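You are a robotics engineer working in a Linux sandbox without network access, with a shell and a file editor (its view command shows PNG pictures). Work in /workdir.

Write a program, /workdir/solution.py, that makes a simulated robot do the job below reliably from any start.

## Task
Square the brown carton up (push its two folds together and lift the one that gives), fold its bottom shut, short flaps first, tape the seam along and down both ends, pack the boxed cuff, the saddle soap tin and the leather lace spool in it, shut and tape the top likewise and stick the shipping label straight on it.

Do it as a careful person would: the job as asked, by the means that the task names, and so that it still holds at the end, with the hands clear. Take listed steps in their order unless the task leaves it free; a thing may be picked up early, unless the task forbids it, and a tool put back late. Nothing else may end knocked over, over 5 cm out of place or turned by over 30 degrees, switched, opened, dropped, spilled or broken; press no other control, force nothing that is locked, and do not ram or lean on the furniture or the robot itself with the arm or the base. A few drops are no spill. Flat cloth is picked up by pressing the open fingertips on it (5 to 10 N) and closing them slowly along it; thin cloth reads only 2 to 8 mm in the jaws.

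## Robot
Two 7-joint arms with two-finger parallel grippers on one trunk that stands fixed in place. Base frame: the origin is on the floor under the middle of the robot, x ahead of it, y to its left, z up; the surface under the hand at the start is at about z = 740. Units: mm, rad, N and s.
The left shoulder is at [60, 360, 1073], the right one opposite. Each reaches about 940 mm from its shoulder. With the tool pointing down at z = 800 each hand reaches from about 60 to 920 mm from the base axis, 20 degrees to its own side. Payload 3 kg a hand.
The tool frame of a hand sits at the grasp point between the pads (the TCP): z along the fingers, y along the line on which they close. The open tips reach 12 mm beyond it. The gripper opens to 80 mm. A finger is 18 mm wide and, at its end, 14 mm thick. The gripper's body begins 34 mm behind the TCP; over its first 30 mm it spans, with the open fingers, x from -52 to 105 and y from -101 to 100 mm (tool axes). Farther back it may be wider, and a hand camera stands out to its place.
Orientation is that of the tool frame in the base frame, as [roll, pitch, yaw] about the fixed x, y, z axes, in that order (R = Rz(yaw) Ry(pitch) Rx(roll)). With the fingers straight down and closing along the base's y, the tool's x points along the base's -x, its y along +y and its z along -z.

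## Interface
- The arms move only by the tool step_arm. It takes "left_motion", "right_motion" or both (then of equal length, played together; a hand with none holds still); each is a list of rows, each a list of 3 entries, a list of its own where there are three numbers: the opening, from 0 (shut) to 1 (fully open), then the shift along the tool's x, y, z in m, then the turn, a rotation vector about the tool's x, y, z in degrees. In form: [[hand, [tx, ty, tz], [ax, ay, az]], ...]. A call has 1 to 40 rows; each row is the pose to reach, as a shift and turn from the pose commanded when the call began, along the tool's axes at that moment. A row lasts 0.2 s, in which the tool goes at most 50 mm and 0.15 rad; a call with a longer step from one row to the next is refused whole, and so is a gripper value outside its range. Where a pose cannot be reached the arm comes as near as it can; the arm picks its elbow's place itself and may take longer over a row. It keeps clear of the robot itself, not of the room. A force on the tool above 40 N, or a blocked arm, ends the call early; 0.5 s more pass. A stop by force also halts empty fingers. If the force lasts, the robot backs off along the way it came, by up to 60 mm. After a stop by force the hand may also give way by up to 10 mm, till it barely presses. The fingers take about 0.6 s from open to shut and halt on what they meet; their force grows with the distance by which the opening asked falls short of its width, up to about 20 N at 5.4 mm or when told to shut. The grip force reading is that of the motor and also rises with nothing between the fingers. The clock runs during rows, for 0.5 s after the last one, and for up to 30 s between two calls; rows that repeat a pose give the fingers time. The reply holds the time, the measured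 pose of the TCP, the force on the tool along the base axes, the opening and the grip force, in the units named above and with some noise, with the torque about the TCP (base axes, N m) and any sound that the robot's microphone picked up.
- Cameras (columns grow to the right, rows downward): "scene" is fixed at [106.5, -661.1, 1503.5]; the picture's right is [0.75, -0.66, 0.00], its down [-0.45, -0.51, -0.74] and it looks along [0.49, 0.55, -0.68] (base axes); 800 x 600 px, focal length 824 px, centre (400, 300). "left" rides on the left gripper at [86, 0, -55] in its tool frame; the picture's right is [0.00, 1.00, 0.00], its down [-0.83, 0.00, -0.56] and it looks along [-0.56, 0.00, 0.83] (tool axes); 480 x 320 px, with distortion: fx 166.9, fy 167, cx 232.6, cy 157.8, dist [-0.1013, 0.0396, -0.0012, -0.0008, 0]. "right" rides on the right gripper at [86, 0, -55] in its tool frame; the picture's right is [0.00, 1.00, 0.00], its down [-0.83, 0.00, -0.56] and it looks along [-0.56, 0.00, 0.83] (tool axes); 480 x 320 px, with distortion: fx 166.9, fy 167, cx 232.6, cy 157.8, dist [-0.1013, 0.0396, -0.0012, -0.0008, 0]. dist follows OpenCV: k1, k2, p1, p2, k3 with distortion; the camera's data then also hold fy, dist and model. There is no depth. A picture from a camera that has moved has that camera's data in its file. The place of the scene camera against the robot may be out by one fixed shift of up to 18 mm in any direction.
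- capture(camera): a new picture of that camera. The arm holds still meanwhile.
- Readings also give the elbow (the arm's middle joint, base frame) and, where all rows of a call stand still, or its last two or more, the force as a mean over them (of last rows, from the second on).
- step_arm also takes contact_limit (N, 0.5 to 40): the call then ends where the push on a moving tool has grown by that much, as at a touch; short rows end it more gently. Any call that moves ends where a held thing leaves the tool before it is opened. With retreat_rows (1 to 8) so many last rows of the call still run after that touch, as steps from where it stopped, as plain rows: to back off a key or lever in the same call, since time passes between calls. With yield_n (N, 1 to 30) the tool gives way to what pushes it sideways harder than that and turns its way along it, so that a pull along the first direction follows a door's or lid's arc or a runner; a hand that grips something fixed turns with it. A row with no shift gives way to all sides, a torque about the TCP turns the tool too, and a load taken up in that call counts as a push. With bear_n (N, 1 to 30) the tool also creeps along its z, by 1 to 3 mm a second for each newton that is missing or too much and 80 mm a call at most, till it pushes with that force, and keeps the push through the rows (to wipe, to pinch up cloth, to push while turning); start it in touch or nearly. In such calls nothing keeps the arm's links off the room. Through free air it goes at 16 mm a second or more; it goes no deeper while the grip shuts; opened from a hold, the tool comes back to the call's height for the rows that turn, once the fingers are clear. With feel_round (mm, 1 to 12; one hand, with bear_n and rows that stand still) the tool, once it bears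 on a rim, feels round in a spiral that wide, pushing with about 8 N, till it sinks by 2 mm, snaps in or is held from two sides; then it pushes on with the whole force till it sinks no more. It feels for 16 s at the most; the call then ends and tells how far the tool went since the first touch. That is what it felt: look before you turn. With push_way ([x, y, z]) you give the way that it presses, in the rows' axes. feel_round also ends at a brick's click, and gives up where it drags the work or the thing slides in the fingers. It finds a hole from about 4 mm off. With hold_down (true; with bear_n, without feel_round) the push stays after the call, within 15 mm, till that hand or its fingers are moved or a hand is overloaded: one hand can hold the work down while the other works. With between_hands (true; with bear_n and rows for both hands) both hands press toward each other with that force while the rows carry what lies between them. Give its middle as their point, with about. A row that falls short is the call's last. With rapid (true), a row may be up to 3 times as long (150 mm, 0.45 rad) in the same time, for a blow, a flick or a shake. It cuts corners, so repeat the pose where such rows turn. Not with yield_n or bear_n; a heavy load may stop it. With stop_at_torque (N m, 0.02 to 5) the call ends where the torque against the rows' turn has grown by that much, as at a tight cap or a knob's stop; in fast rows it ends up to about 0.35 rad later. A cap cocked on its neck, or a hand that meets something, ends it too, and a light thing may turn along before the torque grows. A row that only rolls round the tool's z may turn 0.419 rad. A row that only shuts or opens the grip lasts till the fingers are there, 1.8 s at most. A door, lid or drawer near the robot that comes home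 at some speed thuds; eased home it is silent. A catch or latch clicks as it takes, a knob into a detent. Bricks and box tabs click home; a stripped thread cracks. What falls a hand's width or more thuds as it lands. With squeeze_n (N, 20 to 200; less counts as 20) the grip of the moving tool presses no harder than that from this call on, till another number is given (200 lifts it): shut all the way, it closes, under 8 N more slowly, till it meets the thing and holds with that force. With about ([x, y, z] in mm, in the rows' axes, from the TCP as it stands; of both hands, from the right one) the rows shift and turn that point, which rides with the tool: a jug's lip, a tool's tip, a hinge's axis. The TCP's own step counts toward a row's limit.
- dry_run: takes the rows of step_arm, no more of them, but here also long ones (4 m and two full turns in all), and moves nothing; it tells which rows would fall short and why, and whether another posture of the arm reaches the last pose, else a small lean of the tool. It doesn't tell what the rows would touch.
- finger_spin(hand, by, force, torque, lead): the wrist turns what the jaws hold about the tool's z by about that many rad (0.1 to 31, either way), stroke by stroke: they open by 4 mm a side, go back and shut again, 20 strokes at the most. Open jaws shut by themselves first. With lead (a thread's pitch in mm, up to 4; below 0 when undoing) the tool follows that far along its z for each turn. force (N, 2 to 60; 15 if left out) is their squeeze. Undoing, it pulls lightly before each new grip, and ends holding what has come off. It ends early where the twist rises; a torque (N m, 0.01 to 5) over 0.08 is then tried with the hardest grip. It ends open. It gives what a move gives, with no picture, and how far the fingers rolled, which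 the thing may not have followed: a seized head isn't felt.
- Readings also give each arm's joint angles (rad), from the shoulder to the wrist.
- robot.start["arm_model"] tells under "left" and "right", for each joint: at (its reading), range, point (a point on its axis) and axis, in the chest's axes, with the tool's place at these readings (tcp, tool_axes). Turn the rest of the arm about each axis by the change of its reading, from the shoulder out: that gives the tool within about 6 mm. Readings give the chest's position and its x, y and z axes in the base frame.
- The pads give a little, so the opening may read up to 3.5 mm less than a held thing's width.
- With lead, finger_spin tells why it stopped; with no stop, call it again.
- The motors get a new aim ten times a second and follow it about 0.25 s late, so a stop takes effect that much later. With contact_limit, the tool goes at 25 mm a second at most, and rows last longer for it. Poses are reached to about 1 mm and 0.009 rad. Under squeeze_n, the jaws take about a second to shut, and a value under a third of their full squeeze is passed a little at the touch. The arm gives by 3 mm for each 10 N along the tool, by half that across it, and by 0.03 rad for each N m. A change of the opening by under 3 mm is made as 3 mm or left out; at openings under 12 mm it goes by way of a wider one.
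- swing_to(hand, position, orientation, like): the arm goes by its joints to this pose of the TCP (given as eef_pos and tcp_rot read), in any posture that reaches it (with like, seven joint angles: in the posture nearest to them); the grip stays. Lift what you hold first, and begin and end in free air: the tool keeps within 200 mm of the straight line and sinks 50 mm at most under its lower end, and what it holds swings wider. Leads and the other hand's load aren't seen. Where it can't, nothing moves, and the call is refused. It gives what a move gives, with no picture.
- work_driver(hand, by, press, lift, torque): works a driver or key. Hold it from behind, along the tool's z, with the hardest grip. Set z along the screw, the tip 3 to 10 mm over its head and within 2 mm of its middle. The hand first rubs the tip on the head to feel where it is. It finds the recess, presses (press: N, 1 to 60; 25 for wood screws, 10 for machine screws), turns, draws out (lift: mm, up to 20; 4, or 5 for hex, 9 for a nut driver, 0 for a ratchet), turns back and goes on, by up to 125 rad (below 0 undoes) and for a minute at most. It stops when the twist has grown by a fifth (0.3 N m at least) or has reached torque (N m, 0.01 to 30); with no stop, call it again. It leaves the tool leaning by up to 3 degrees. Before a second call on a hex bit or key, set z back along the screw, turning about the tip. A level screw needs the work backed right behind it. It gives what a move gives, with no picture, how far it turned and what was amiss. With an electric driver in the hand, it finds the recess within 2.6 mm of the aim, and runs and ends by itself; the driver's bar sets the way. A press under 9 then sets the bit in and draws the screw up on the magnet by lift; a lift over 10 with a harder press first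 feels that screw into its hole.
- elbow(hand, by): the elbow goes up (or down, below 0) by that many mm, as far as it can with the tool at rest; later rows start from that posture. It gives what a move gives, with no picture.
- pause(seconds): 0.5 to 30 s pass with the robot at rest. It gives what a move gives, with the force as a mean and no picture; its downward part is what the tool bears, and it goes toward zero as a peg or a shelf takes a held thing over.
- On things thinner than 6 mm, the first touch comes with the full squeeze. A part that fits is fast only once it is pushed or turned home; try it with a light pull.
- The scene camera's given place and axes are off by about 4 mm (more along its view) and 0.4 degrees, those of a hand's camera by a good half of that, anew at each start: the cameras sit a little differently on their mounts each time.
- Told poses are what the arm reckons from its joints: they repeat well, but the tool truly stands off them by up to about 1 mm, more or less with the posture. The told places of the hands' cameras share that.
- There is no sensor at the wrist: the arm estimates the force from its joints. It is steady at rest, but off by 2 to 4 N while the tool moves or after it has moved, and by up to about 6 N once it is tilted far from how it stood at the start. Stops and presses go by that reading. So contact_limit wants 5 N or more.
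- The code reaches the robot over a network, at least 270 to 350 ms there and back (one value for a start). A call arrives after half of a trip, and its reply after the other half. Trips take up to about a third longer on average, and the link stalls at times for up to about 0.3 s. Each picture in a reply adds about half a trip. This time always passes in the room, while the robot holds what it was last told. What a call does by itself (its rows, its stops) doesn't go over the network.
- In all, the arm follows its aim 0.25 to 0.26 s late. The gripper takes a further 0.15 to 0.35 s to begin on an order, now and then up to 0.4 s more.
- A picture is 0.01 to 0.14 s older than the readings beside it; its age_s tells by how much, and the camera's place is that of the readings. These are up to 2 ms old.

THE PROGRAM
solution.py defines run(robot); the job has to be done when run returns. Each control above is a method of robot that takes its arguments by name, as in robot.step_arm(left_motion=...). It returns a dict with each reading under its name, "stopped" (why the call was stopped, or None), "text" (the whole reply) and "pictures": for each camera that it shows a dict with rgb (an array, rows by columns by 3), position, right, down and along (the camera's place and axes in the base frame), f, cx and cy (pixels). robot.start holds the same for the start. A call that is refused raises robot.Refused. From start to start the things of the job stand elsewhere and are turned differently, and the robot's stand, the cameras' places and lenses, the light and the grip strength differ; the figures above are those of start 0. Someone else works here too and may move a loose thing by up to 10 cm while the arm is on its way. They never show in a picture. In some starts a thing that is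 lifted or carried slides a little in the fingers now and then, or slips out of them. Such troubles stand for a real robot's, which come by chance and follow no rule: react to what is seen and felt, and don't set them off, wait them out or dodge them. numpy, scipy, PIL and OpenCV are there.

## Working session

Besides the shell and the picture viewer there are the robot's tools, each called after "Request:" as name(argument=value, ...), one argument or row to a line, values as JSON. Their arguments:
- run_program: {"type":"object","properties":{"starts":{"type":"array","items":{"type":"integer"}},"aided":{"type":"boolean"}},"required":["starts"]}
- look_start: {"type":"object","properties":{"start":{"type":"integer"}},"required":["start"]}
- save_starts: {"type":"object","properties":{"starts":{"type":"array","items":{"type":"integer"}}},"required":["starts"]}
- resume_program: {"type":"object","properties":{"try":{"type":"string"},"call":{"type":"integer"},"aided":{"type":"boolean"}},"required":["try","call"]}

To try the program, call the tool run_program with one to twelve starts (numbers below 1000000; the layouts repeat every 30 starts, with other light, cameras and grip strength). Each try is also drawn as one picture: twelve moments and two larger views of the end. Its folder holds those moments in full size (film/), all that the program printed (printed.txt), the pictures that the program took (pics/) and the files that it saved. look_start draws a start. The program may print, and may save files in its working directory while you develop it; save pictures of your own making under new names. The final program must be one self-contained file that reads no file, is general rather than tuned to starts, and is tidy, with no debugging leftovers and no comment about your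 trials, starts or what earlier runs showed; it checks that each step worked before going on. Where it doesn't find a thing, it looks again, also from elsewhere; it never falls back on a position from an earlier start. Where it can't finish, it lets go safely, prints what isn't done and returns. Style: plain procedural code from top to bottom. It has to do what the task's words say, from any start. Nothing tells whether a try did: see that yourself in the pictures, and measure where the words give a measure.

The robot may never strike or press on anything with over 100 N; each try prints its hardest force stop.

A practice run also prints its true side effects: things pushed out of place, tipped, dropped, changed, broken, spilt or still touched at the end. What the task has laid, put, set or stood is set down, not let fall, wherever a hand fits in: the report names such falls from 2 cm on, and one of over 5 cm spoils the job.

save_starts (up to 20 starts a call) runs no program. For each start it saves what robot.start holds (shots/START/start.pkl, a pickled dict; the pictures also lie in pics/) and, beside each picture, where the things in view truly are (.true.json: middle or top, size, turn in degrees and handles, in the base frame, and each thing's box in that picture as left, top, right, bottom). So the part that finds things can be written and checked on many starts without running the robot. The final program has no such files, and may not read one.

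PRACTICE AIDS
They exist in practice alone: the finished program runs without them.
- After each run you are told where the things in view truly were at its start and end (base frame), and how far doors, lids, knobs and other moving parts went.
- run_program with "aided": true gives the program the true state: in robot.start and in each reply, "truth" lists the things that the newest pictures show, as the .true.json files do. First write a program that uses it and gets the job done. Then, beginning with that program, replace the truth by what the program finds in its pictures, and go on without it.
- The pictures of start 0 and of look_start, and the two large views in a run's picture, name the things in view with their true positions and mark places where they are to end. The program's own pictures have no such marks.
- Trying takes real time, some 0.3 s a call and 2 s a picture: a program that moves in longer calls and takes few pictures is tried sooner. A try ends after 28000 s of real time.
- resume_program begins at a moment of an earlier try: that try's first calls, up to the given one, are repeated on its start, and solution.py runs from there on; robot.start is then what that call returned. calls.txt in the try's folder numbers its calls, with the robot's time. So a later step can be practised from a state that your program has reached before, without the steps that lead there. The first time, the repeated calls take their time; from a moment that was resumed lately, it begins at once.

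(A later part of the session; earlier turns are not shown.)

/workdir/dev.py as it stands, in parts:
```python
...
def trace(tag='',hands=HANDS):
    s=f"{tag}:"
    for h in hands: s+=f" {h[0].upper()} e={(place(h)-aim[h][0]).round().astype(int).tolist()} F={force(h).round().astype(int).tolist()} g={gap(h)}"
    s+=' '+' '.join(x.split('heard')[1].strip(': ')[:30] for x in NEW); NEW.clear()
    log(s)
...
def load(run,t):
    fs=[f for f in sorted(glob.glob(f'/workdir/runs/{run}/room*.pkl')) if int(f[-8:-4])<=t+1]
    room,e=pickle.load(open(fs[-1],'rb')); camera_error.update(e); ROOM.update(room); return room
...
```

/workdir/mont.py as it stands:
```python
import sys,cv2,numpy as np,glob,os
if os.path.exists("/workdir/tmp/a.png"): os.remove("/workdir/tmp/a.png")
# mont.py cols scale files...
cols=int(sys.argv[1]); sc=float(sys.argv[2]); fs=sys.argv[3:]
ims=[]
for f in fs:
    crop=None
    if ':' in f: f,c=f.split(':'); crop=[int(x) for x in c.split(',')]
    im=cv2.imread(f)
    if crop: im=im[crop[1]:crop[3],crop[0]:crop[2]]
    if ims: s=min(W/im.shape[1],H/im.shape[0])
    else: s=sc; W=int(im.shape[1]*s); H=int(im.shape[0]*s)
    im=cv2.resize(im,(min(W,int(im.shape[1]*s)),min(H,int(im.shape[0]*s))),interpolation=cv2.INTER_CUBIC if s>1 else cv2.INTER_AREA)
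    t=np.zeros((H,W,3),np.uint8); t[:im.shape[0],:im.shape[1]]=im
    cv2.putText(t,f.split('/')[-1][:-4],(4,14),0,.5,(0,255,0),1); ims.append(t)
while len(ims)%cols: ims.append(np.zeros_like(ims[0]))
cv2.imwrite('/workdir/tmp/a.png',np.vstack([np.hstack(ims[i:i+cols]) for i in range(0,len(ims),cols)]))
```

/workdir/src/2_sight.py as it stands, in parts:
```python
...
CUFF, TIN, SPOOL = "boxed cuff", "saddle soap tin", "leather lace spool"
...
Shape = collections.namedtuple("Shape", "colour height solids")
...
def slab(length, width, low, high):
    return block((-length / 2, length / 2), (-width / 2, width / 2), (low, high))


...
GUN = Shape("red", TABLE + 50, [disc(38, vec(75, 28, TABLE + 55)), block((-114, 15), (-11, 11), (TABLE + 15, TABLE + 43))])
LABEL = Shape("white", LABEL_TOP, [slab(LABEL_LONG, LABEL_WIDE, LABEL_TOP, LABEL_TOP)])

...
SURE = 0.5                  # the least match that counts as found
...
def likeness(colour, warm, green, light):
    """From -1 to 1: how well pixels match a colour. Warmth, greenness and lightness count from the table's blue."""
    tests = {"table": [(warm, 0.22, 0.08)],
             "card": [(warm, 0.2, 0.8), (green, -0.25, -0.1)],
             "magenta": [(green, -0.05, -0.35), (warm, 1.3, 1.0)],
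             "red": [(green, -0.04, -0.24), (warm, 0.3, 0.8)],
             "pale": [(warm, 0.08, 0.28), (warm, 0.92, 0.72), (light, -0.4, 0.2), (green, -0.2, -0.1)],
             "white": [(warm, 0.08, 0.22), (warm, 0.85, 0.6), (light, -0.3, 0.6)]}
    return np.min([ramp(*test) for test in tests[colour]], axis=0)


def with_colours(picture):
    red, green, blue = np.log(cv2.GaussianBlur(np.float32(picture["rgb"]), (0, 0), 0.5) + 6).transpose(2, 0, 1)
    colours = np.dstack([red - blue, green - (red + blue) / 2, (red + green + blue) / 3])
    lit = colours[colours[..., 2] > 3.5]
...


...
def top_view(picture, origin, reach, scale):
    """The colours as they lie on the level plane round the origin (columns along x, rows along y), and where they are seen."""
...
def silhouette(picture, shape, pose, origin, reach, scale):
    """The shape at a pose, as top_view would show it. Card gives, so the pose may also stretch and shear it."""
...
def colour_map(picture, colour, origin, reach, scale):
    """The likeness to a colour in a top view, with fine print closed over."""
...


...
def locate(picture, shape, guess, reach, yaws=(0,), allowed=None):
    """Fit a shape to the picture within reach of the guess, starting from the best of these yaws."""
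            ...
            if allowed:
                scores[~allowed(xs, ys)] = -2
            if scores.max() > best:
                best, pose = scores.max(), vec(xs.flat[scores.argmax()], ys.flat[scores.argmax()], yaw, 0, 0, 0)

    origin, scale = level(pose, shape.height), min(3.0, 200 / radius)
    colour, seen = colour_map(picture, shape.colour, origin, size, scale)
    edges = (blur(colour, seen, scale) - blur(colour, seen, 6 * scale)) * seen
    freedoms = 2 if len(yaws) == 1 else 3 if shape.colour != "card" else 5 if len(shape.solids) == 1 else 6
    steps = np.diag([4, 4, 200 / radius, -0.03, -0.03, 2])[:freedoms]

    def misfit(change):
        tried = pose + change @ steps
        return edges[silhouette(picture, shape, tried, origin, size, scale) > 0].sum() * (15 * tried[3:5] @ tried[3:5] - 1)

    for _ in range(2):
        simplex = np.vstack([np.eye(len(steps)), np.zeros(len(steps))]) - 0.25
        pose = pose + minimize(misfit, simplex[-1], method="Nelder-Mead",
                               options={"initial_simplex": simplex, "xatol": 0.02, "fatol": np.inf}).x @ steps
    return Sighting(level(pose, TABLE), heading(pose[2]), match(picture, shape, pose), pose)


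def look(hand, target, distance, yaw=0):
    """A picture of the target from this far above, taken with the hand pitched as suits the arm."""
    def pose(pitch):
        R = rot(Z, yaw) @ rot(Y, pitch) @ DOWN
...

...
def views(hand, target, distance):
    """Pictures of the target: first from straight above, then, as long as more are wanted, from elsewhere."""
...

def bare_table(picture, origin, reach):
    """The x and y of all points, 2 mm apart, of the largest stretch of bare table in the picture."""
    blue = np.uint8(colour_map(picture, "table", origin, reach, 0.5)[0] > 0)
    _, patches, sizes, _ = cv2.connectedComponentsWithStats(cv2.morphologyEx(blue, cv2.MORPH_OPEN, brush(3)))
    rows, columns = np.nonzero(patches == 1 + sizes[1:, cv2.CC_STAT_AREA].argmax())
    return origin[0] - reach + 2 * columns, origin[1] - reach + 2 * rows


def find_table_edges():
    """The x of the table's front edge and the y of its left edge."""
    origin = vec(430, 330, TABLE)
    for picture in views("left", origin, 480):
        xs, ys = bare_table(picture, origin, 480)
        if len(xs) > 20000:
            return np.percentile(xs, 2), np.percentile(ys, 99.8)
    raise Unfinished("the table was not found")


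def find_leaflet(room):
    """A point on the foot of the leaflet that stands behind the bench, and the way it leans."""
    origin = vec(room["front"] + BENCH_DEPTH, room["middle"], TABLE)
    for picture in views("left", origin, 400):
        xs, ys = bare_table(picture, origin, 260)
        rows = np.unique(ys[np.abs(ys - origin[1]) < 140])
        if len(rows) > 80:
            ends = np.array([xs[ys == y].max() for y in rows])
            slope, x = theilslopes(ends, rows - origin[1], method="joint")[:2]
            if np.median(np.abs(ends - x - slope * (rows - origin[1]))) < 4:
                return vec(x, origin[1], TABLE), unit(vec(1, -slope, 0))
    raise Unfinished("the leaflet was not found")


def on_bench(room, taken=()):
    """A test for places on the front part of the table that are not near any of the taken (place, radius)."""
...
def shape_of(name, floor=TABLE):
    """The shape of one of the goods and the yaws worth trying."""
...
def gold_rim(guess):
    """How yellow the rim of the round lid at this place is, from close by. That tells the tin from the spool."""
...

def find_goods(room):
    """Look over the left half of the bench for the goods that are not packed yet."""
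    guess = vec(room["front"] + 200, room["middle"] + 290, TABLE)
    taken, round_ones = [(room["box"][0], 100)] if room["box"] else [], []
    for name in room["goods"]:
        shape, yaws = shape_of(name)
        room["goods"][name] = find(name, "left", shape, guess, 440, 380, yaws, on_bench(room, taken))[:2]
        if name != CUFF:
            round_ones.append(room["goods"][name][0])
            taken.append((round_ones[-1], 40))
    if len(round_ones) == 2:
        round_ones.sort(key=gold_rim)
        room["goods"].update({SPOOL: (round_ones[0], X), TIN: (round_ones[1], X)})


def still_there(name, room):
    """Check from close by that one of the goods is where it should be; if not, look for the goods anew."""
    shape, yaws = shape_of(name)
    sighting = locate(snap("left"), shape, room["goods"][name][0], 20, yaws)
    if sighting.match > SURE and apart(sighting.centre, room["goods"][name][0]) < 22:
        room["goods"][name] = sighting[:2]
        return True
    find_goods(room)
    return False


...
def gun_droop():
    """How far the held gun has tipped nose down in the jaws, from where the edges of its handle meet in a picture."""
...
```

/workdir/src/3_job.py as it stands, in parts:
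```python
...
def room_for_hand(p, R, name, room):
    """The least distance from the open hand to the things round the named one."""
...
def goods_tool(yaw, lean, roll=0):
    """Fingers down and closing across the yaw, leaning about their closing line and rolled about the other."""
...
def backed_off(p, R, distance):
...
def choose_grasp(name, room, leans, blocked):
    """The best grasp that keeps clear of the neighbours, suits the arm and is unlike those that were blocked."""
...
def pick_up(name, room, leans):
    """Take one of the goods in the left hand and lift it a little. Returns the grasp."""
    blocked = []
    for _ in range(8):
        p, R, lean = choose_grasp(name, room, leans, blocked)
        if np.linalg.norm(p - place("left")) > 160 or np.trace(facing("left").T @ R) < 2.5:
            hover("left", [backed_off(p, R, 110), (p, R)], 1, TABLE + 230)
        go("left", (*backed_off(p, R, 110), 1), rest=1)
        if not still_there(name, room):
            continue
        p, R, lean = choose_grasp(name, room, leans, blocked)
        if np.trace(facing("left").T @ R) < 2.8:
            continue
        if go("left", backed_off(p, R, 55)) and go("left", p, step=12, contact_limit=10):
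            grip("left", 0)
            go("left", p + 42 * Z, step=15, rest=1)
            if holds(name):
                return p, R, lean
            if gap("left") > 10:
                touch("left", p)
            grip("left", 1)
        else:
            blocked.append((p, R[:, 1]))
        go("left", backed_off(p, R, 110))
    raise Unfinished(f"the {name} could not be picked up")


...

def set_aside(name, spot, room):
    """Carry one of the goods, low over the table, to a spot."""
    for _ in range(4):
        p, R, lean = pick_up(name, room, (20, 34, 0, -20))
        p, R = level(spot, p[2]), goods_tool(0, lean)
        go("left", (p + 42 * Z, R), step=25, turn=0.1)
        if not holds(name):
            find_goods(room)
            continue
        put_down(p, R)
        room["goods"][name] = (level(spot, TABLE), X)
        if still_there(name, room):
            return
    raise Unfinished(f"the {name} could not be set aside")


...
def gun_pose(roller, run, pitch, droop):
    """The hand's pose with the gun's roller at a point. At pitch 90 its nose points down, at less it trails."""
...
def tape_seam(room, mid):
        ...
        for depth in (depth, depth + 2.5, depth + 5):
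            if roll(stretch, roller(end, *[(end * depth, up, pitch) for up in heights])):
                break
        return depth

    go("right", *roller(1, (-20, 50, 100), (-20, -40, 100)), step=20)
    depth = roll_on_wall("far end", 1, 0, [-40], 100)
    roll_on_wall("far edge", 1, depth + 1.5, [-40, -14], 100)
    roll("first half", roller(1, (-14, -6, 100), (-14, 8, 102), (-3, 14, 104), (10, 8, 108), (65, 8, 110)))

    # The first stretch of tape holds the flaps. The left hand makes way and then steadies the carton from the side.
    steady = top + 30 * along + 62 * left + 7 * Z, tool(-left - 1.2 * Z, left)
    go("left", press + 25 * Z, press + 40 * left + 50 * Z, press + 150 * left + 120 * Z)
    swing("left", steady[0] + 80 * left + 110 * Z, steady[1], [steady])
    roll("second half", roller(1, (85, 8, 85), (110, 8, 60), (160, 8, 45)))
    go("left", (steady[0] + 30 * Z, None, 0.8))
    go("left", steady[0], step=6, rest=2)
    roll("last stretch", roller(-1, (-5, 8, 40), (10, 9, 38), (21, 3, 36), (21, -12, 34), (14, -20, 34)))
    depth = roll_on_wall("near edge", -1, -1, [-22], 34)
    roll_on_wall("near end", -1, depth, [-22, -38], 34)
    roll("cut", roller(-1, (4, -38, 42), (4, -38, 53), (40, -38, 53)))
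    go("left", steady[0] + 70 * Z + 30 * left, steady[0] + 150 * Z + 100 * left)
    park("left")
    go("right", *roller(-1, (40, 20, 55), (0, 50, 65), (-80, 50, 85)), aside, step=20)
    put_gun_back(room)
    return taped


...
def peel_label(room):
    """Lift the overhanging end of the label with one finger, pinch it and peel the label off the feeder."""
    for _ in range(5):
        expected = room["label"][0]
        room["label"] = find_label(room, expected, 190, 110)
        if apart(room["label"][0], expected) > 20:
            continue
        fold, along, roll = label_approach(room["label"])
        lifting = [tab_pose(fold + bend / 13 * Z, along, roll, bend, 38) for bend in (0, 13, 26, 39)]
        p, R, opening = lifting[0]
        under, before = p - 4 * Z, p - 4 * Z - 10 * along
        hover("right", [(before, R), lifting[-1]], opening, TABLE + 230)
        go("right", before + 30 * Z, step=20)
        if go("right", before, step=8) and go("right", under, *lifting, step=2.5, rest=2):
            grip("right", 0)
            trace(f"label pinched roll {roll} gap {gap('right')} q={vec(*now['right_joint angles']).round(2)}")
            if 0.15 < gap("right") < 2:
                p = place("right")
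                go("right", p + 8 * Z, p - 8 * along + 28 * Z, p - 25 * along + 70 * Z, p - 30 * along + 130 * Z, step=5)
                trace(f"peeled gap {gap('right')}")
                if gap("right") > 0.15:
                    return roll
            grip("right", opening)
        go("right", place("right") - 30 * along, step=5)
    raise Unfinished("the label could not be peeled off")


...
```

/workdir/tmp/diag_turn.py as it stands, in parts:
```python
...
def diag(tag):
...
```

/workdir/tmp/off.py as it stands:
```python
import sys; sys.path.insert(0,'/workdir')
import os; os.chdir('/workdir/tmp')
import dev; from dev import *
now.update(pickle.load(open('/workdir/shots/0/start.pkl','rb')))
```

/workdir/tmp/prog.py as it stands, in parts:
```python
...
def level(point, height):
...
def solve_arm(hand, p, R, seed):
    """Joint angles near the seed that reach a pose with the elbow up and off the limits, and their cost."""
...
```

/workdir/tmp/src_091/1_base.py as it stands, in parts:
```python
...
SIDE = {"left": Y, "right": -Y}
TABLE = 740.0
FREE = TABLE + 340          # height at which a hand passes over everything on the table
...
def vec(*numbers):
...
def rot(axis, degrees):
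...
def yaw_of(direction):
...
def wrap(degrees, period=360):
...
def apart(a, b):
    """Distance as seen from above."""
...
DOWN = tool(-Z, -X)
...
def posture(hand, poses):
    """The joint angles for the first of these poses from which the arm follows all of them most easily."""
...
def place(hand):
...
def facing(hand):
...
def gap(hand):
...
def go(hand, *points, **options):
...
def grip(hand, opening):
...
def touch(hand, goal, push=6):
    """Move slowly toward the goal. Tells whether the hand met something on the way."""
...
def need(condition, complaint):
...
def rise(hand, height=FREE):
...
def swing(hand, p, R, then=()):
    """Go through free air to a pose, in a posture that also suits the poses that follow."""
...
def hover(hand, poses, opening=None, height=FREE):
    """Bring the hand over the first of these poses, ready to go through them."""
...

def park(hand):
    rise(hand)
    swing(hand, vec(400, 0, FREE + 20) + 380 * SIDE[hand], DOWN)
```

```bash
cd /workdir && cut -c1-140 runs/095_start213/log.txt
```

```text
[503] droop true 17.9 x 52.1 ff 21.1
[503] droop 19.8
[513] held: L e=[1, 0, 6] F=[-2, 1, 13] g=31.3 R e=[0, 0, 0] F=[5, -2, 1] g=22.1 
[519] far end: R e=[2, -1, 0] F=[8, 0, 0] g=22.8 rip
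[522] far edge: R e=[1, -1, 0] F=[6, -1, -1] g=22.9 rip
[529] first half: R e=[2, -1, 4] F=[7, -1, 10] g=22.1 rip, rip
[552] second half: R e=[0, -1, 0] F=[5, 0, 8] g=22.3 rip, rip rip, rip, rip
[563] !! ['roll:1252', 'tape_seam:1277'] None [' row 30 (row 30: joint 5 at its end (1 is at the shoulder); short by 4.0 mm and 0.017 rad)']
[563] last stretch: R e=[0, 0, 0] F=[6, 1, 1] g=22.1 rip, rip, rip
[564] !! ['roll:1252', 'roll_on_wall:1261'] None ['n: row 3 (row 3: joint 5 at its end (1 is at the shoulder); short by 5.0 mm and 0.017 rad
[564] near edge: R e=[0, 0, 0] F=[4, 2, 1] g=22.1 
[566] !! ['roll:1252', 'roll_on_wall:1261'] None ['n: row 2 (row 2: joint 5 at its end (1 is at the shoulder); short by 3.0 mm and 0.017 rad
[566] near edge: R e=[0, 0, 0] F=[2, 2, 1] g=22.1 
[567] !! ['roll:1252', 'roll_on_wall:1261'] None ['n: row 2 (row 2: joint 5 at its end (1 is at the shoulder); short by 4.0 mm and 0.017 rad
[567] near edge: R e=[0, 0, 0] F=[0, 2, 1] g=22.2 
[568] !! ['roll:1252', 'roll_on_wall:1261'] None ['n: row 3 (row 3: joint 5 at its end (1 is at the shoulder); short by 5.0 mm and 0.035 rad
[568] near end: R e=[0, 0, 0] F=[-2, 1, 1] g=22.6 
[570] !! ['roll:1252', 'roll_on_wall:1261'] None ['n: row 3 (row 3: joint 5 at its end (1 is at the shoulder); short by 5.0 mm and 0.035 rad
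[570] near end: R e=[0, 0, 0] F=[-2, 0, 0] g=23.2 
[571] !! ['roll:1252', 'roll_on_wall:1261'] None ['n: row 2 (row 2: joint 5 at its end (1 is at the shoulder); short by 5.0 mm and 0.035 rad
[571] near end: R e=[0, 0, 0] F=[-2, 0, 1] g=23.6 
[576] cut: R e=[2, -1, -1] F=[2, 1, 0] g=23.4 snap
[620] top [0.89 0.68]
[620] box 0 [0.89 0.76]
[620] see box [488. 170.] 0.2 err [-0.   0.3] -0.1 bbf=90 bw=93 fbf=90 ftf=0 lbf=94 lw=87 rbf=91 rw=87
```

```bash
cd /workdir/tmp && cat > t7.py <<'E'
from off import *
print(np.array(now['arm_model']['right']['range']).round(2).tolist())
for c in ((487,166),(440,72),(490,72),(490,250)):
  for mid in (MID_ON_FLAPS,MID_ON_BOTTOM):
    for droop in (0,9,18):
        top=vec(*c,mid+53); along=X
        def roller(end,*points):
            edge=top+end*(HALF_LONG+CARD/2)*along
            return [gun_pose(edge-a*along+u*Z,-along,p,droop) for a,u,p in points]
        way=roller(1,(-20,-40,100),(65,8,110),(110,8,60),(160,8,45))+roller(-1,(21,3,36),(21,-12,34),(1,-38,34))
        q=vec(0.2,0.4,0,1.8,1.7,1.3,1.2); cs=[]
        for p,R in way: q,co=solve_arm('right',p,R,q); cs.append(co)
        print(c,mid,droop,q.round(1),round(max(cs),2))
E
python t7.py
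```

```text
[[-2.86, 2.86], [-1.73, 1.73], [-2.86, 2.86], [0.1, 3.04], [-2.86, 2.86], [-0.58, 3.12], [-3.65, 2.08]]
(487, 166) 866.0 0 [ 1.1  0.   0.   2.6  2.6  1.1 -0.7] 0.07
(487, 166) 866.0 9 [ 1.2  0.  -0.   2.6  2.8  0.9 -0.8] 0.27
(487, 166) 866.0 18 [-0.3 -0.5  1.5  2.5  2.9  0.8 -0.4] 1.44
(487, 166) 793.0 0 [ 0.9  0.3  0.2  2.6  2.6  1.3 -0.8] 0.08
(487, 166) 793.0 9 [ 0.9  0.2  0.2  2.6  2.8  1.1 -0.9] 0.31
(487, 166) 793.0 18 [-0.2  0.8  1.3  2.5  2.9  0.8 -1.7] 2.69
(440, 72) 866.0 0 [ 1.2 -0.2 -0.2  2.9  2.6  1.1 -0.8] 0.23
(440, 72) 866.0 9 [ 1.3 -0.3 -0.2  2.9  2.8  1.  -0.9] 0.47
(440, 72) 866.0 18 [ 0.7 -0.4  0.5  2.9  2.9  0.8 -0.6] 1.78
(440, 72) 793.0 0 [ 1.   0.1  0.1  2.9  2.6  1.4 -0.9] 0.25
(440, 72) 793.0 9 [ 1.2 -0.  -0.   2.9  2.8  1.2 -0.9] 0.53
(440, 72) 793.0 18 [ 2.5 -1.1 -1.8  2.8  2.9  0.9 -2. ] 2.8
(490, 72) 866.0 0 [ 1.  -0.2 -0.   2.8  2.5  1.2 -0.7] 0.1
(490, 72) 866.0 9 [ 1.1 -0.2 -0.1  2.8  2.6  1.  -0.8] 0.2
(490, 72) 866.0 18 [ 1.1 -0.3  0.   2.8  2.8  0.8 -0.8] 0.5
(490, 72) 793.0 0 [ 0.9  0.1  0.   2.8  2.5  1.4 -0.8] 0.1
(490, 72) 793.0 9 [ 1.   0.   0.   2.8  2.7  1.2 -0.9] 0.24
(490, 72) 793.0 18 [ 1.1 -0.  -0.   2.8  2.9  1.1 -0.9] 0.75
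(490, 250) 866.0 0 [ 1.1  0.2  0.1  2.3  2.7  1.  -0.7] 0.12
(490, 250) 866.0 9 [ 1.2  0.2  0.1  2.3  2.8  0.8 -0.8] 0.4
(490, 250) 866.0 18 [ 2.6  0.8 -1.4  2.3  2.9  0.8 -0. ] 1.86
(490, 250) 793.0 0 [ 0.9  0.4  0.3  2.3  2.7  1.1 -0.9] 0.13
(490, 250) 793.0 9 [ 0.9  0.4  0.3  2.3  2.8  1.  -1. ] 0.45
(490, 250) 793.0 18 [ 0.   0.9  1.2  2.2  2.9  0.8 -1.7] 4.33
```

```bash
cd /workdir && python - <<'E'
s=open('src/3_job.py').read()
def rep(a,b):
    global s
    assert s.count(a)==1,(s.count(a),a)
    s=s.replace(a,b)
rep('''(10, 8, 108), (65, 8, 110)))
''','''(10, 8, 108), (65, 8, 110)))
    if droop > 3:
        # With the roller pressed on the seam, the hand can turn itself straight on the handle.
        droop = 0
        go("right", *roller(1, (65, 7, 110)), turn=0.03, rest=2)
        trace("straight", ["right"])
        droop = gun_droop()
        log("droop", round(droop, 1))
''')
open('src/3_job.py','w').write(s)
E
```

```text
(no output)
```

Request:
resume_program(
  try="092_start213",
  call=243,
  aided=true,
)

```text
start 213: the program ran to its end; ended at 627 s after 43 calls; force stops 0; side effects: none; picture: runs/096_start213/film.png
truly, at the start (base frame, mm): brown carton middle [501.0, 174.0, 742.0], turned -88.0 degrees; boxed cuff middle [368.0, 520.0, 758.0], turned -25.0 degrees; brown carton inside top [456.0, 173.0, 818.0], turned -88.0 degrees; saddle soap tin middle [376.0, 388.0, 753.0], turned 1.0 degrees; leather lace spool middle [565.0, 373.0, 758.0], turned -115.0 degrees; shipping label middle [572.0, -289.0, 815.0], turned -110.0 degrees; brown carton back top flap middle [593.0, 27.0, 751.0], turned to 0.0 degrees (shut 90.0, open 0.0); carton leaflet middle [794.0, 74.0, 873.0], turned -90.0 degrees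; brown carton back wall middle [505.0, 24.0, 751.0], turned to 178.0 degrees (shut 90.0, open 0.0); brown carton back bottom flap middle [416.0, 22.0, 751.0], turned to 0.0 degrees (shut 90.0, open 0.0); label feeder middle [597.0, -298.0, 777.0], turned -110.0 degrees; brown carton front top flap middle [589.0, 176.0, 742.0], turned to 0.0 degrees (shut 90.0, open 0.0); brown carton left top flap middle [585.0, 206.0, 748.0], turned to 0.0 degrees (shut 90.0, open 0.0); brown carton left wall middle [500.0, 204.0, 748.0], turned to 2.0 degrees (shut 90.0, open 0.0); brown carton front bottom flap middle [412.0, 172.0, 742.0], turned to 0.0 degrees (shut 90.0, open 0.0); brown carton left bottom flap middle [415.0, 202.0, 748.0], turned to 0.0 degrees (shut 90.0, open 0.0)
truly, at the end (base frame, mm): brown carton middle [485.0, 93.0, 866.0], turned 0.0 degrees; boxed cuff middle [354.0, 652.0, 758.0], turned 0.0 degrees; brown carton inside top [485.0, 169.0, 911.0], turned 0.0 degrees; saddle soap tin middle [472.0, 653.0, 753.0], turned 1.0 degrees; leather lace spool middle [594.0, 652.0, 758.0], turned -115.0 degrees; shipping label middle [572.0, -289.0, 815.0], turned -110.0 degrees; red tape gun middle [384.0, -182.0, 769.0], turned 96.0 degrees; brown carton back bottom flap middle [491.0, 208.0, 917.0], turned to 90.3 degrees (shut 90.0, open 0.0); brown carton right bottom flap middle [557.0, 171.0, 913.0], turned to 90.9 degrees (shut 90.0, open 0.0); label feeder middle [597.0, -298.0, 777.0], turned -110.0 degrees; brown carton back wall middle [491.0, 246.0, 866.0], turned to 92.6 degrees (shut 90.0, open 0.0); brown carton front bottom flap middle [485.0, 131.0, 917.0], turned to 90.3 degrees (shut 90.0, open 0.0); brown carton left bottom flap middle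 [419.0, 168.0, 910.0], turned to 94.2 degrees (shut 90.0, open 0.0); brown carton right wall middle [595.0, 170.0, 866.0], turned to 87.4 degrees (shut 90.0, open 0.0); brown carton left wall middle [381.0, 169.0, 866.0], turned to 87.4 degrees (shut 90.0, open 0.0); brown carton front top flap middle [485.0, 93.0, 778.0], turned to 0.6 degrees (shut 90.0, open 0.0)
truly, parts that move: brown carton back top flap turns from 90 (shut) to 0 (open) degrees: 0 at the start, 0 to 2.4 on the way, 1.8 at the end; brown carton back wall turns from 90 (shut) to 0 (open) degrees: 178 at the start, 92.6 to 178 on the way, 92.6 at the end; brown carton back bottom flap turns from 90 (shut) to 0 (open) degrees: 0 at the start, 0 to 90.4 on the way, 90.3 at the end; brown carton front top flap turns from 90 (shut) to 0 (open) degrees: 0 at the start, 0 to 1 on the way, 0.6 at the end; brown carton left top flap turns from 90 (shut) to 0 (open) degrees: 0 at the start, 0 to 0 on the way, -0 at the end; brown carton left wall turns from 90 (shut) to 0 (open) degrees: 2 at the start, 2 to 87.4 on the way, 87.4 at the end; brown carton front bottom flap turns from 90 (shut) to 0 (open) degrees: 0 at the start, 0 to 90.4 on the way, 90.3 at the end; brown carton left bottom flap turns from 90 (shut) to 0 (open) degrees: 0 at the start, 0 to 94.4 on the way, 94.2 at the end
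{'first half', 'near edge', 'near end', 'far edge', 'far end', 'second half', 'last stretch'}
```

```bash
cd /workdir && cut -c1-140 runs/096_start213/log.txt; python mont.py 3 1 runs/096_start213/v*.png
```

```text
[503] droop true 17.9 x 52.3 ff 21.1
[503] droop 19.7
[513] held: L e=[1, -1, 6] F=[-3, 1, 13] g=30.3 R e=[0, 0, 0] F=[4, -2, 2] g=22.1 
[519] far end: R e=[2, -1, 1] F=[8, -1, 0] g=22.8 rip
[522] far edge: R e=[2, -1, 0] F=[6, 0, -1] g=22.9 
[526] far edge: R e=[2, -1, 0] F=[7, -1, -1] g=23.2 rip
[533] first half: R e=[2, -2, 5] F=[7, -2, 9] g=22.1 rip, rip, rip
[537] straight: R e=[1, -2, 3] F=[6, -2, 5] g=22.1 
[537] droop true -0.5 x 54.1 ff 20.6
[537] droop -1.1
[561] second half: R e=[0, 0, 0] F=[5, -3, 5] g=22.3 rip, rip rip, rip, rip
[573] last stretch: R e=[0, -1, -1] F=[4, 1, 1] g=22.1 rip, rip, rip
[575] near edge: R e=[-2, 1, 0] F=[-1, 0, 2] g=22.9 rip
[578] near end: R e=[-1, 0, -1] F=[0, -1, 1] g=22.9 rip
[584] cut: R e=[0, -1, -1] F=[5, -2, 0] g=22.9 snap
[627] top [0.89 0.68]
[627] box 0 [0.89 0.76]
[627] see box [488. 170.] 0.2 err [0.1 0.3] bbf=90 btf=2 bw=93 fbf=90 lbf=94 ltf=-0 lw=87 rbf=91
```

```bash
cd /workdir; grep -h "sunk" runs/09[12]*/log.txt | awk '{print $5; print $6}' | sort | uniq -c; grep -h "label pinched\|peeled" runs/0[89][1267]*/log.txt | grep -o "gap [0-9.]*" | sort | uniq -c; echo 212; grep -v cramped runs/092_start212/log.txt | tail -10; sed -n 46,82p runs/092_start212/calls.txt | awk '{printf "%s %s; ",$2,$4}'; echo; ls runs/092_start211/v*.png | tail -12 | tr '\n' ' '; python mont.py 3 1 runs/092_start215/v0[1-3]*.png runs/092_start211/v1[3-9]*.png
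```

```text
     24 0.0
      2 gap 0.2
     10 gap 0.3
     10 gap 0.4
      2 gap 0.5
212
[53] see label [ 510. -368.] 0.1 err [-0.1 -3.3] 0.1 
[75] calibrate right [ 5.095e+02 -3.655e+02  3.000e-01 -1.100e+00] [0.1]
[80] see saddle soap tin [421. 426.] 0.0 err [1.4 1.6] 
[87] see saddle soap tin [426. 420.] 0.0 err [ 6.3 -4.4] ## 
[94] see saddle soap tin [421. 426.] 0.0 err [1. 2.] 
[100] see saddle soap tin [419. 417.] 0.0 err [-1.3 -6.7] 
[107] see saddle soap tin [421. 426.] 0.0 err [0.6 1.6] 
[114] see saddle soap tin [419. 418.] 0.0 err [-1.4 -6.4] 
[121] see saddle soap tin [421. 425.] 0.0 err [0.6 1.3] 
[128] see saddle soap tin [426. 420.] 0.0 err [ 6.3 -4.4] ## 
75.4 step_arm; 75.8 capture; 78.5 swing_to; 80.1 step_arm; 80.5 capture; 82.6 step_arm; 85.2 swing_to; 86.9 step_arm; 87.3 capture; 89.4 step_arm; 91.9 swing_to; 93.6 step_arm; 94.0 capture; 96.1 step_arm; 98.6 swing_to; 100.3 step_arm; 100.7 capture; 102.8 step_arm; 105.5 swing_to; 107.2 step_arm; 107.5 capture; 109.7 step_arm; 112.5 swing_to; 114.2 step_arm; 114.5 capture; 116.5 step_arm; 119.3 swing_to; 120.9 step_arm; 121.3 capture; 123.4 step_arm; 126.1 swing_to; 127.8 step_arm; 128.2 capture; 130.9 step_arm; 132.9 step_arm; 135.2 step_arm; 136.8 step_arm; 
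runs/092_start211/v09_find_label.png runs/092_start211/v10_calibrate.png runs/092_start211/v11_calibrate.png runs/092_start211/v12_calibrate.png runs/092_start211/v13_still_there.png runs/092_start211/v14_find_goods.png runs/092_start211/v15_find_goods.png runs/092_start211/v16_find_goods.png runs/092_start211/v17_find_goods.png runs/092_start211/v18_find_goods.png runs/092_start211/v19_find_goods.png runs/092_start211/v20_find_goods.png 
```

View /workdir/tmp/a.png

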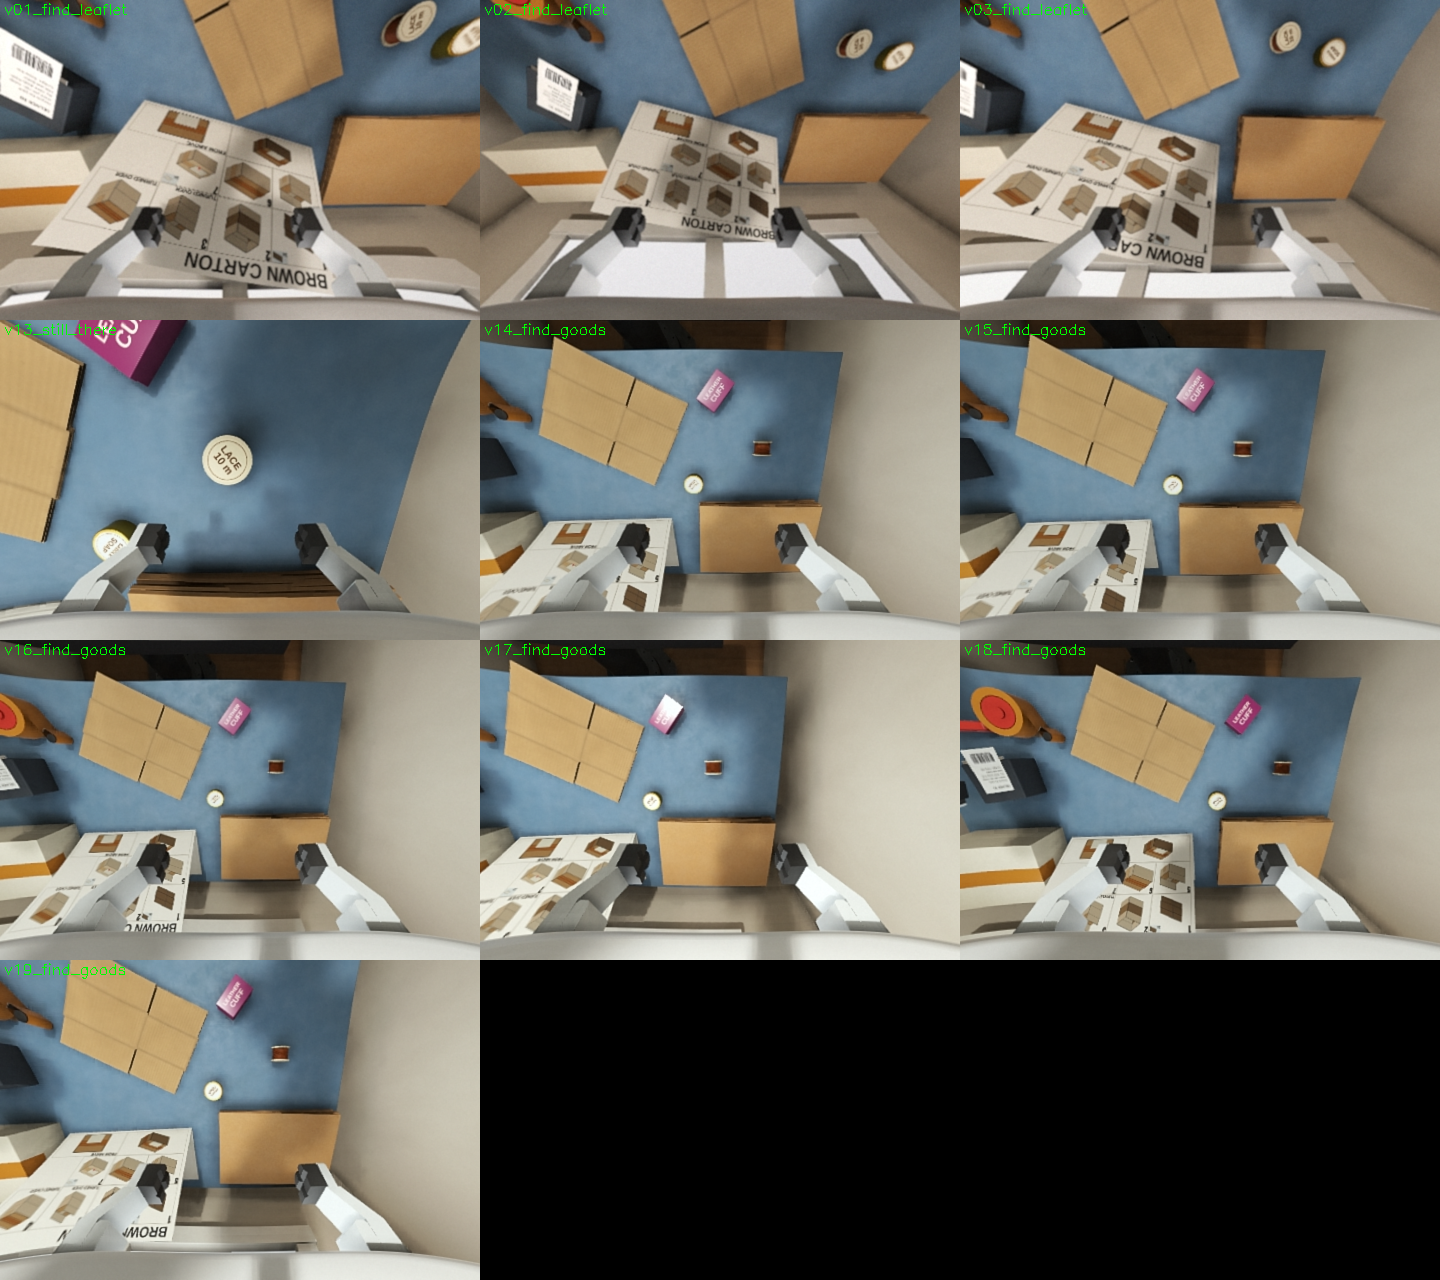

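```bash
cd /workdir/tmp && cat > pic.py <<'E'
from off import *
def loadpic(f):
    d=json.load(open(f[:-4]+'.json')); rgb=cv2.imread(f)[:,:,::-1]
    p={k:(np.array(v) if isinstance(v,list) else v) for k,v in d.items() if k not in('truth','tcp')}; p['rgb']=rgb
    return with_colours(p),{t['name']:t for t in d['truth'] or []}
def show(pic,shape,pose,reach=60,scale=2):
    o=level(pose,shape.height); c=colour_map(pic,shape.colour,o,reach,scale)[0]
    rgb=top_view({**pic,'colours':np.float32(pic['rgb'])},o,reach,scale)[0].transpose(1,2,0)[:,:,::-1]
    m=silhouette(pic,shape,pose,o,reach,scale); im=np.hstack([np.uint8(rgb),np.uint8(np.dstack([c*127+128]*3))]).copy()
    cs=cv2.findContours(np.hstack([m,m]),cv2.RETR_LIST,cv2.CHAIN_APPROX_NONE)[0]; cv2.drawContours(im,cs,-1,(0,0,255),1); return im
def sheet(ims,cols):
    while len(ims)%cols: ims.append(ims[0]*0)
    cv2.imwrite('/workdir/tmp/a.png',np.vstack([np.hstack(ims[i:i+cols]) for i in range(0,len(ims),cols)]))
E
cat > t8.py <<'E'
from pic import *
ims=[]
for f in sorted(glob.glob('/workdir/runs/092_start212/v1[3-6]*.png'))+glob.glob('/workdir/runs/092_start211/v1[57]*.png'):
    pic,T=loadpic(f); c=vec(*T[TIN]['centre']); sh=shape_of(TIN)[0]
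    s=locate(pic,sh,c,20); print(f[-30:],(s.centre-c).round(1),round(s.match,2),pic['position'].round())
    ims.append(show(pic,sh,s.pose))
    if '211' in f:
        room=load('092_start211',100); s=locate(pic,sh,vec(room["front"] + 200, room["middle"] + 290, TABLE),380,(0,),on_bench(room)); print(s.centre,s.match)
sheet(ims,3)
E
python t8.py
```

```text
2_start212/v13_still_there.png [  1.3   1.7 -13. ] 0.77 [407. 404. 942.]
2_start212/v14_still_there.png [  6.6  -3.7 -13. ] 0.7 [404. 443. 941.]
2_start212/v15_still_there.png [  1.    1.7 -13. ] 0.75 [410. 403. 941.]
2_start212/v16_still_there.png [  6.2  -4.3 -13. ] 0.71 [404. 442. 941.]
92_start211/v17_find_goods.png [  7.   -5.6 -13. ] 0.5 [ 466.  462. 1247.]
[616.88549805 275.27429199 740.        ] 0.49850395
92_start211/v15_find_goods.png [ -5.7 -13.4 -13. ] 0.5 [ 466.  331. 1207.]
[603.66116333 265.70916748 740.        ] 0.4958861
```

View /workdir/tmp/a.png

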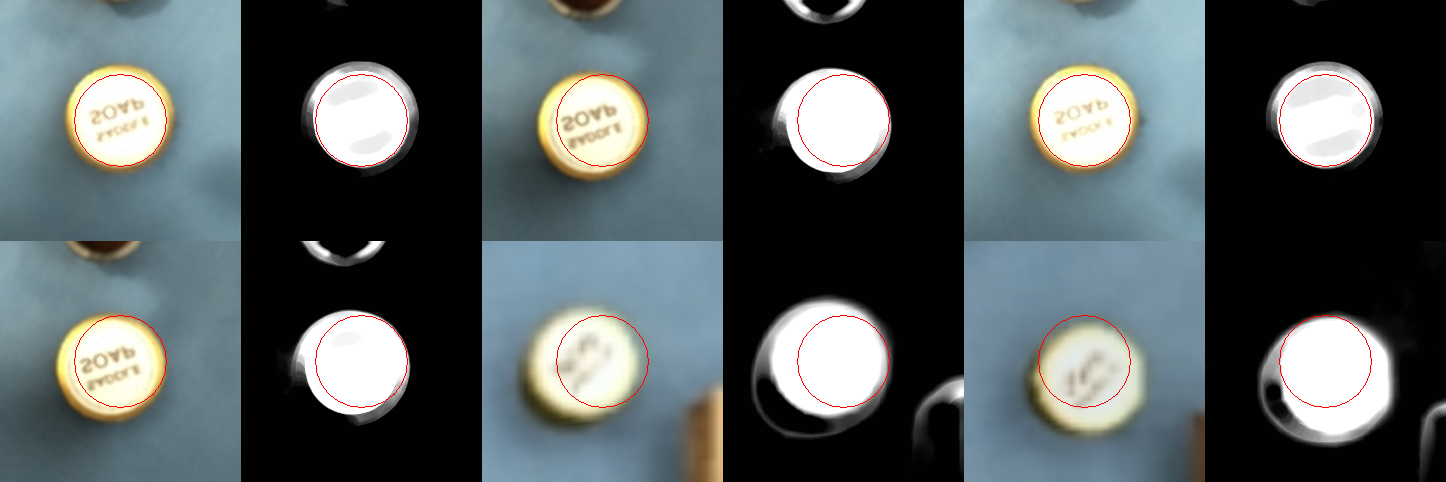

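```bash
cd /workdir && python - <<'E'
s=open('src/2_sight.py').read()
def rep(a,b):
    global s
    assert s.count(a)==1,(s.count(a),a)
    s=s.replace(a,b)
a=s.index('    freedoms = 2 if'); b=s.index('    for _ in range(2):\n        simplex')
s=s[:a]+'''    steps, stiffness = np.diag([4, 4, 200 / radius, -0.03, -0.03, 2]), 15
    if len(yaws) == 1:  # a round lid, whose rim may or may not shine
        steps, stiffness = np.vstack([steps[:2], (0, 0, 0, 0.1, 0.1, 0)]), 1
    elif shape.colour != "card":
        steps = steps[:3]
    elif len(shape.solids) == 1:
        steps = steps[:5]

    def misfit(change):
        tried = pose + change @ steps
        inside = silhouette(picture, shape, tried, origin, size, scale) > 0
        return edges[inside].sum() * (stiffness * tried[3:5] @ tried[3:5] - 1)

'''+s[b:]
rep('''def bare_table(picture, origin, reach):
    """The x and y of all points, 2 mm apart, of the largest stretch of bare table in the picture."""''',
'''def bare_table(picture, origin, reach, share):
    """The x and y of points, 2 mm apart, on each stretch of bare table that has this share of the largest one's size."""''')
rep('''    rows, columns = np.nonzero(patches == 1 + sizes[1:, cv2.CC_STAT_AREA].argmax())
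''','''    areas = np.r_[0, sizes[1:, cv2.CC_STAT_AREA]]
    rows, columns = np.nonzero(areas[patches] > share * areas.max())
''')
rep("bare_table(picture, origin, 480)","bare_table(picture, origin, 480, 0.5)")
rep("bare_table(picture, origin, 260)","bare_table(picture, origin, 260, 0.1)")
rep('''             "pale": [''','''             "leather": [(warm, 0.5, 1.0), (light, 0.1, -0.3)],
             "pale": [''')
rep('''LABEL = Shape("white"''','''FALLEN_SPOOL = Shape("leather", TABLE + 25, [slab(29, 42, TABLE + 25, TABLE + 25)])
LABEL = Shape("white"''')
a=s.index('def find_goods(room):'); b=s.index('def still_there')
s=s[:a]+'''def find_goods(room):
    """Look over the left half of the bench for the goods that are not packed yet."""
    guess = vec(room["front"] + 200, room["middle"] + 290, TABLE)
    taken, missing = [(room["box"][0], 100)] if room["box"] else [], list(room["goods"])
    for picture in views("left", guess + 36 * Z, 440):
        for name in missing[:]:
            shape, yaws = shape_of(name)
            sighting = locate(picture, shape, guess, 380, yaws, on_bench(room, taken))
            if sighting.match > SURE:
                room["goods"][name] = sighting[:2]
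                taken.append((sighting.centre, 40))
                missing.remove(name)
        if missing == [SPOOL]:
            sighting = locate(picture, FALLEN_SPOOL, guess, 380, range(0, 180, 15), on_bench(room, taken))
            log("fallen?", sighting.centre.round(), round(sighting.match, 2))
            if sighting.match > SURE:
                stand_spool_up(sighting.centre, room)
        if not missing:
            break
    need(not missing, f"the {' and the '.join(missing)} could not be found")
    if TIN in room["goods"] and gold_rim(room["goods"][TIN][0]) < gold_rim(room["goods"][SPOOL][0]):
        room["goods"].update({TIN: room["goods"][SPOOL], SPOOL: room["goods"][TIN]})


'''+s[b:]
open('src/2_sight.py','w').write(s)

s=open('src/3_job.py').read()
a=s.index('        p, R, lean = choose_grasp(name, room, leans, blocked)\n        if np.linalg'); b=s.index('        if go("left", backed_off(p, R, 55))')
s=s[:a]+'''        expected = room["goods"][name]
        p, R, lean = choose_grasp(name, room, leans, blocked)
        if np.linalg.norm(p - place("left")) > 160 or np.trace(facing("left").T @ R) < 2.5:
            hover("left", [backed_off(p, R, 110), (p, R)], 1, TABLE + 230)
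        go("left", (*backed_off(p, R, 110), 1), rest=1)
        if not still_there(name, room):
            continue
        centre, along = room["goods"][name]
        turn = wrap(yaw_of(along) - yaw_of(expected[1]), 180)
        if apart(centre, p) > 8 or abs(turn) > 8:
            continue
        p, R = level(centre, p[2]), rot(Z, turn) @ R
'''+s[b:]
rep('''def set_aside(name, spot, room):''','''def stand_spool_up(guess, room):
    """Take the spool that lies on its side, tip it most of the way over and let it settle on a flange."""
    sighting = locate(look("left", level(guess, TABLE + 25), 210), FALLEN_SPOOL, guess, 40, range(0, 180, 10))
    if sighting.match < SURE:
        return
    p = level(sighting.centre, TABLE + 25)

    def trouble(pose):
        return posture("left", [backed_off(*pose, 110), pose])[0] - min(room_for_hand(*pose, SPOOL, room), 10) / 10

    taking = min(((p, goods_tool(yaw_of(way * sighting.along), -12)) for way in (1, -1)), key=trouble)
    yaw = yaw_of(-taking[1][:, 0])
    tipped = min(((p + 6 * Z, goods_tool(yaw + turn, 50)) for turn in (0, -30, 30, -60, 60, -90, 90)), key=trouble)
    hover("left", [backed_off(*taking, 110), taking, tipped], 1, TABLE + 230)
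    go("left", backed_off(*taking, 110), backed_off(*taking, 55))
    if go("left", p, step=12, contact_limit=10):
        grip("left", 0)
        go("left", p + 20 * Z, (p + 20 * Z, tipped[1]), step=15, turn=0.1)
        touch("left", p + 2 * Z)
        grip("left", 1)
    go("left", backed_off(place("left"), facing("left"), 110))


def set_aside(name, spot, room):''')
rep('''    park("left")
    roll = peel_label(room)''','''    park("left", centre[1] + 330)
    roll = peel_label(room)''')
rep('if 0.15 < gap("right") < 2:','if 0.05 < gap("right") < 2:')
rep('if gap("right") > 0.15:','if gap("right") > 0.05:')
open('src/3_job.py','w').write(s)
s=open('src/1_base.py').read()
rep('''def park(hand):
    rise(hand)
    swing(hand, vec(400, 0, FREE + 20) + 380 * SIDE[hand], DOWN)''','''def park(hand, aside=380):
    rise(hand)
    swing(hand, vec(400, 0, FREE + 20) + aside * SIDE[hand], DOWN)''')
open('src/1_base.py','w').write(s)
E
cd tmp; cat > t8.py <<'E'
from pic import *
import os
from multiprocessing import Pool
def one(f):
    pic,T=loadpic(f); out=[]
    for n in (TIN,SPOOL):
        if n not in T: continue
        c=vec(*T[n]['centre'])
        if c[2]>762 or ('still' in f and apart(c,pic['position'])>70): continue
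        s=locate(pic,shape_of(n)[0],c,20); out.append((n,'still' in f,apart(s.centre,c),s.match,s.pose[3],f))
    return out
fs=sorted(glob.glob('/workdir/runs/09[12]_*/v*still_there.png')+glob.glob('/workdir/runs/09[12]_*/v0[2]_find_goods.png')+glob.glob('/workdir/runs/092_start211/v1*find_goods.png'))
R=sum(Pool(os.cpu_count()).map(one,fs),[])
for n in (TIN,SPOOL):
    for near in (True,False):
        r=[x for x in R if x[0]==n and x[1]==near]; a=np.array([x[2:5] for x in r])
        print(n,near,len(r),'err',np.percentile(a[:,0],[50,90,100]).round(1),'match',np.percentile(a[:,1],[0,10,50]).round(2),'size',a[:,2].min().round(2),a[:,2].max().round(2),max(r,key=lambda x:x[2])[5][-36:])
ims=[]
for f in sorted(glob.glob('/workdir/runs/092_start211/v1[4-9]*find_goods.png')):
    pic,T=loadpic(f); room=load('092_start211',100)
    s=locate(pic,FALLEN_SPOOL,vec(room["front"] + 200, room["middle"] + 290, TABLE),380,range(0,180,15),on_bench(room)); print(s.centre.round(),s.pose[2].round(),round(s.match,2),T[SPOOL]['centre']); ims.append(show(pic,FALLEN_SPOOL,s.pose))
    print(top_view(pic,level(s.centre,765),1,1)[0][:,1,1].round(2))
sheet(ims,3)
for f in sorted(glob.glob('/workdir/runs/0[89][127]_*/v01_find_leaflet.png')):
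    pic,T=loadpic(f); P.views=lambda *a:[pic]
    t=T['carton leaflet']; e=loadpic(f.replace('v01_find_leaflet','v00_find_table_edges'))[0]
    P.views=lambda *a:[e]; front,left=find_table_edges(); P.views=lambda *a:[pic]
    try:
        foot,back=P.find_leaflet({'front':front,'middle':left-620}); print(f[14:26],round(front),round(left),round((vec(*t['centre'])-foot)@back),round(yaw_of(back)-t['yaw']-90,1),end=' | ')
    except Unfinished: print(f[14:26],'NOT',end=' | ')
E
python t8.py
```

```text
saddle soap tin True 45 err [3.1 4.6 6.1] match [0.84 0.88 0.91] size 0.0 0.24 uns/091_start209/v18_still_there.png
saddle soap tin False 21 err [5.7 7.2 7.4] match [0.8  0.81 0.82] size 0.11 0.35 runs/092_start209/v02_find_goods.png
leather lace spool True 46 err [2.2 3.6 4.1] match [0.75 0.91 0.96] size -0.01 0.08 uns/091_start209/v13_still_there.png
leather lace spool False 15 err [3.9 5.9 6.3] match [0.74 0.75 0.89] size 0.07 0.18 runs/092_start211/v02_find_goods.png
[507. 462. 740.] -1.0 0.9 [507.0, 465.0, 765.0]
[ 1.71 -0.1  -0.88]
[507. 462. 740.] -0.0 0.92 [507.0, 465.0, 765.0]
[ 1.61 -0.11 -0.85]
[506. 461. 740.] -0.0 0.9 [507.0, 465.0, 765.0]
[ 1.85 -0.07 -1.  ]
[506. 462. 740.] 1.0 0.9 [507.0, 465.0, 765.0]
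[ 1.72 -0.08 -0.84]
[506. 462. 740.] -0.0 0.92 [507.0, 465.0, 765.0]
[ 1.82 -0.05 -1.35]
[502. 462. 740.] 2.0 0.92 [507.0, 465.0, 765.0]
[ 1.75 -0.07 -0.7 ]Traceback (most recent call last):
  File "/workdir/tmp/t8.py", line 29, in <module>
    foot,back=P.find_leaflet({'front':front,'middle':left-620}); print(f[14:26],round(front),round(left),round((vec(*t['centre'])-foot)@back),round(yaw_of(back)-t['yaw']-90,1),end=' | ')
              ~~~~~~~~~~~~~~^^^^^^^^^^^^^^^^^^^^^^^^^^^^^^^^^^^
  File "/workdir/dev.py", line 68, in g
    r=f(*a,**k); after(r,*a); return r
                 ~~~~~^^^^^^
  File "/workdir/dev.py", line 73, in <lambda>
    wrapf('find_leaflet',lambda r,room:(ROOM.update(room),log('table',round(room['front']),round(room['left']),'leaflet',r[0].round(),yaw_of(r[1]).round(),[T[k].get(j) for k in T if 'leaflet' in k for j in('centre','yaw')])))
                                                                                                 ~~~~^^^^^^^^
KeyError: 'left'
```

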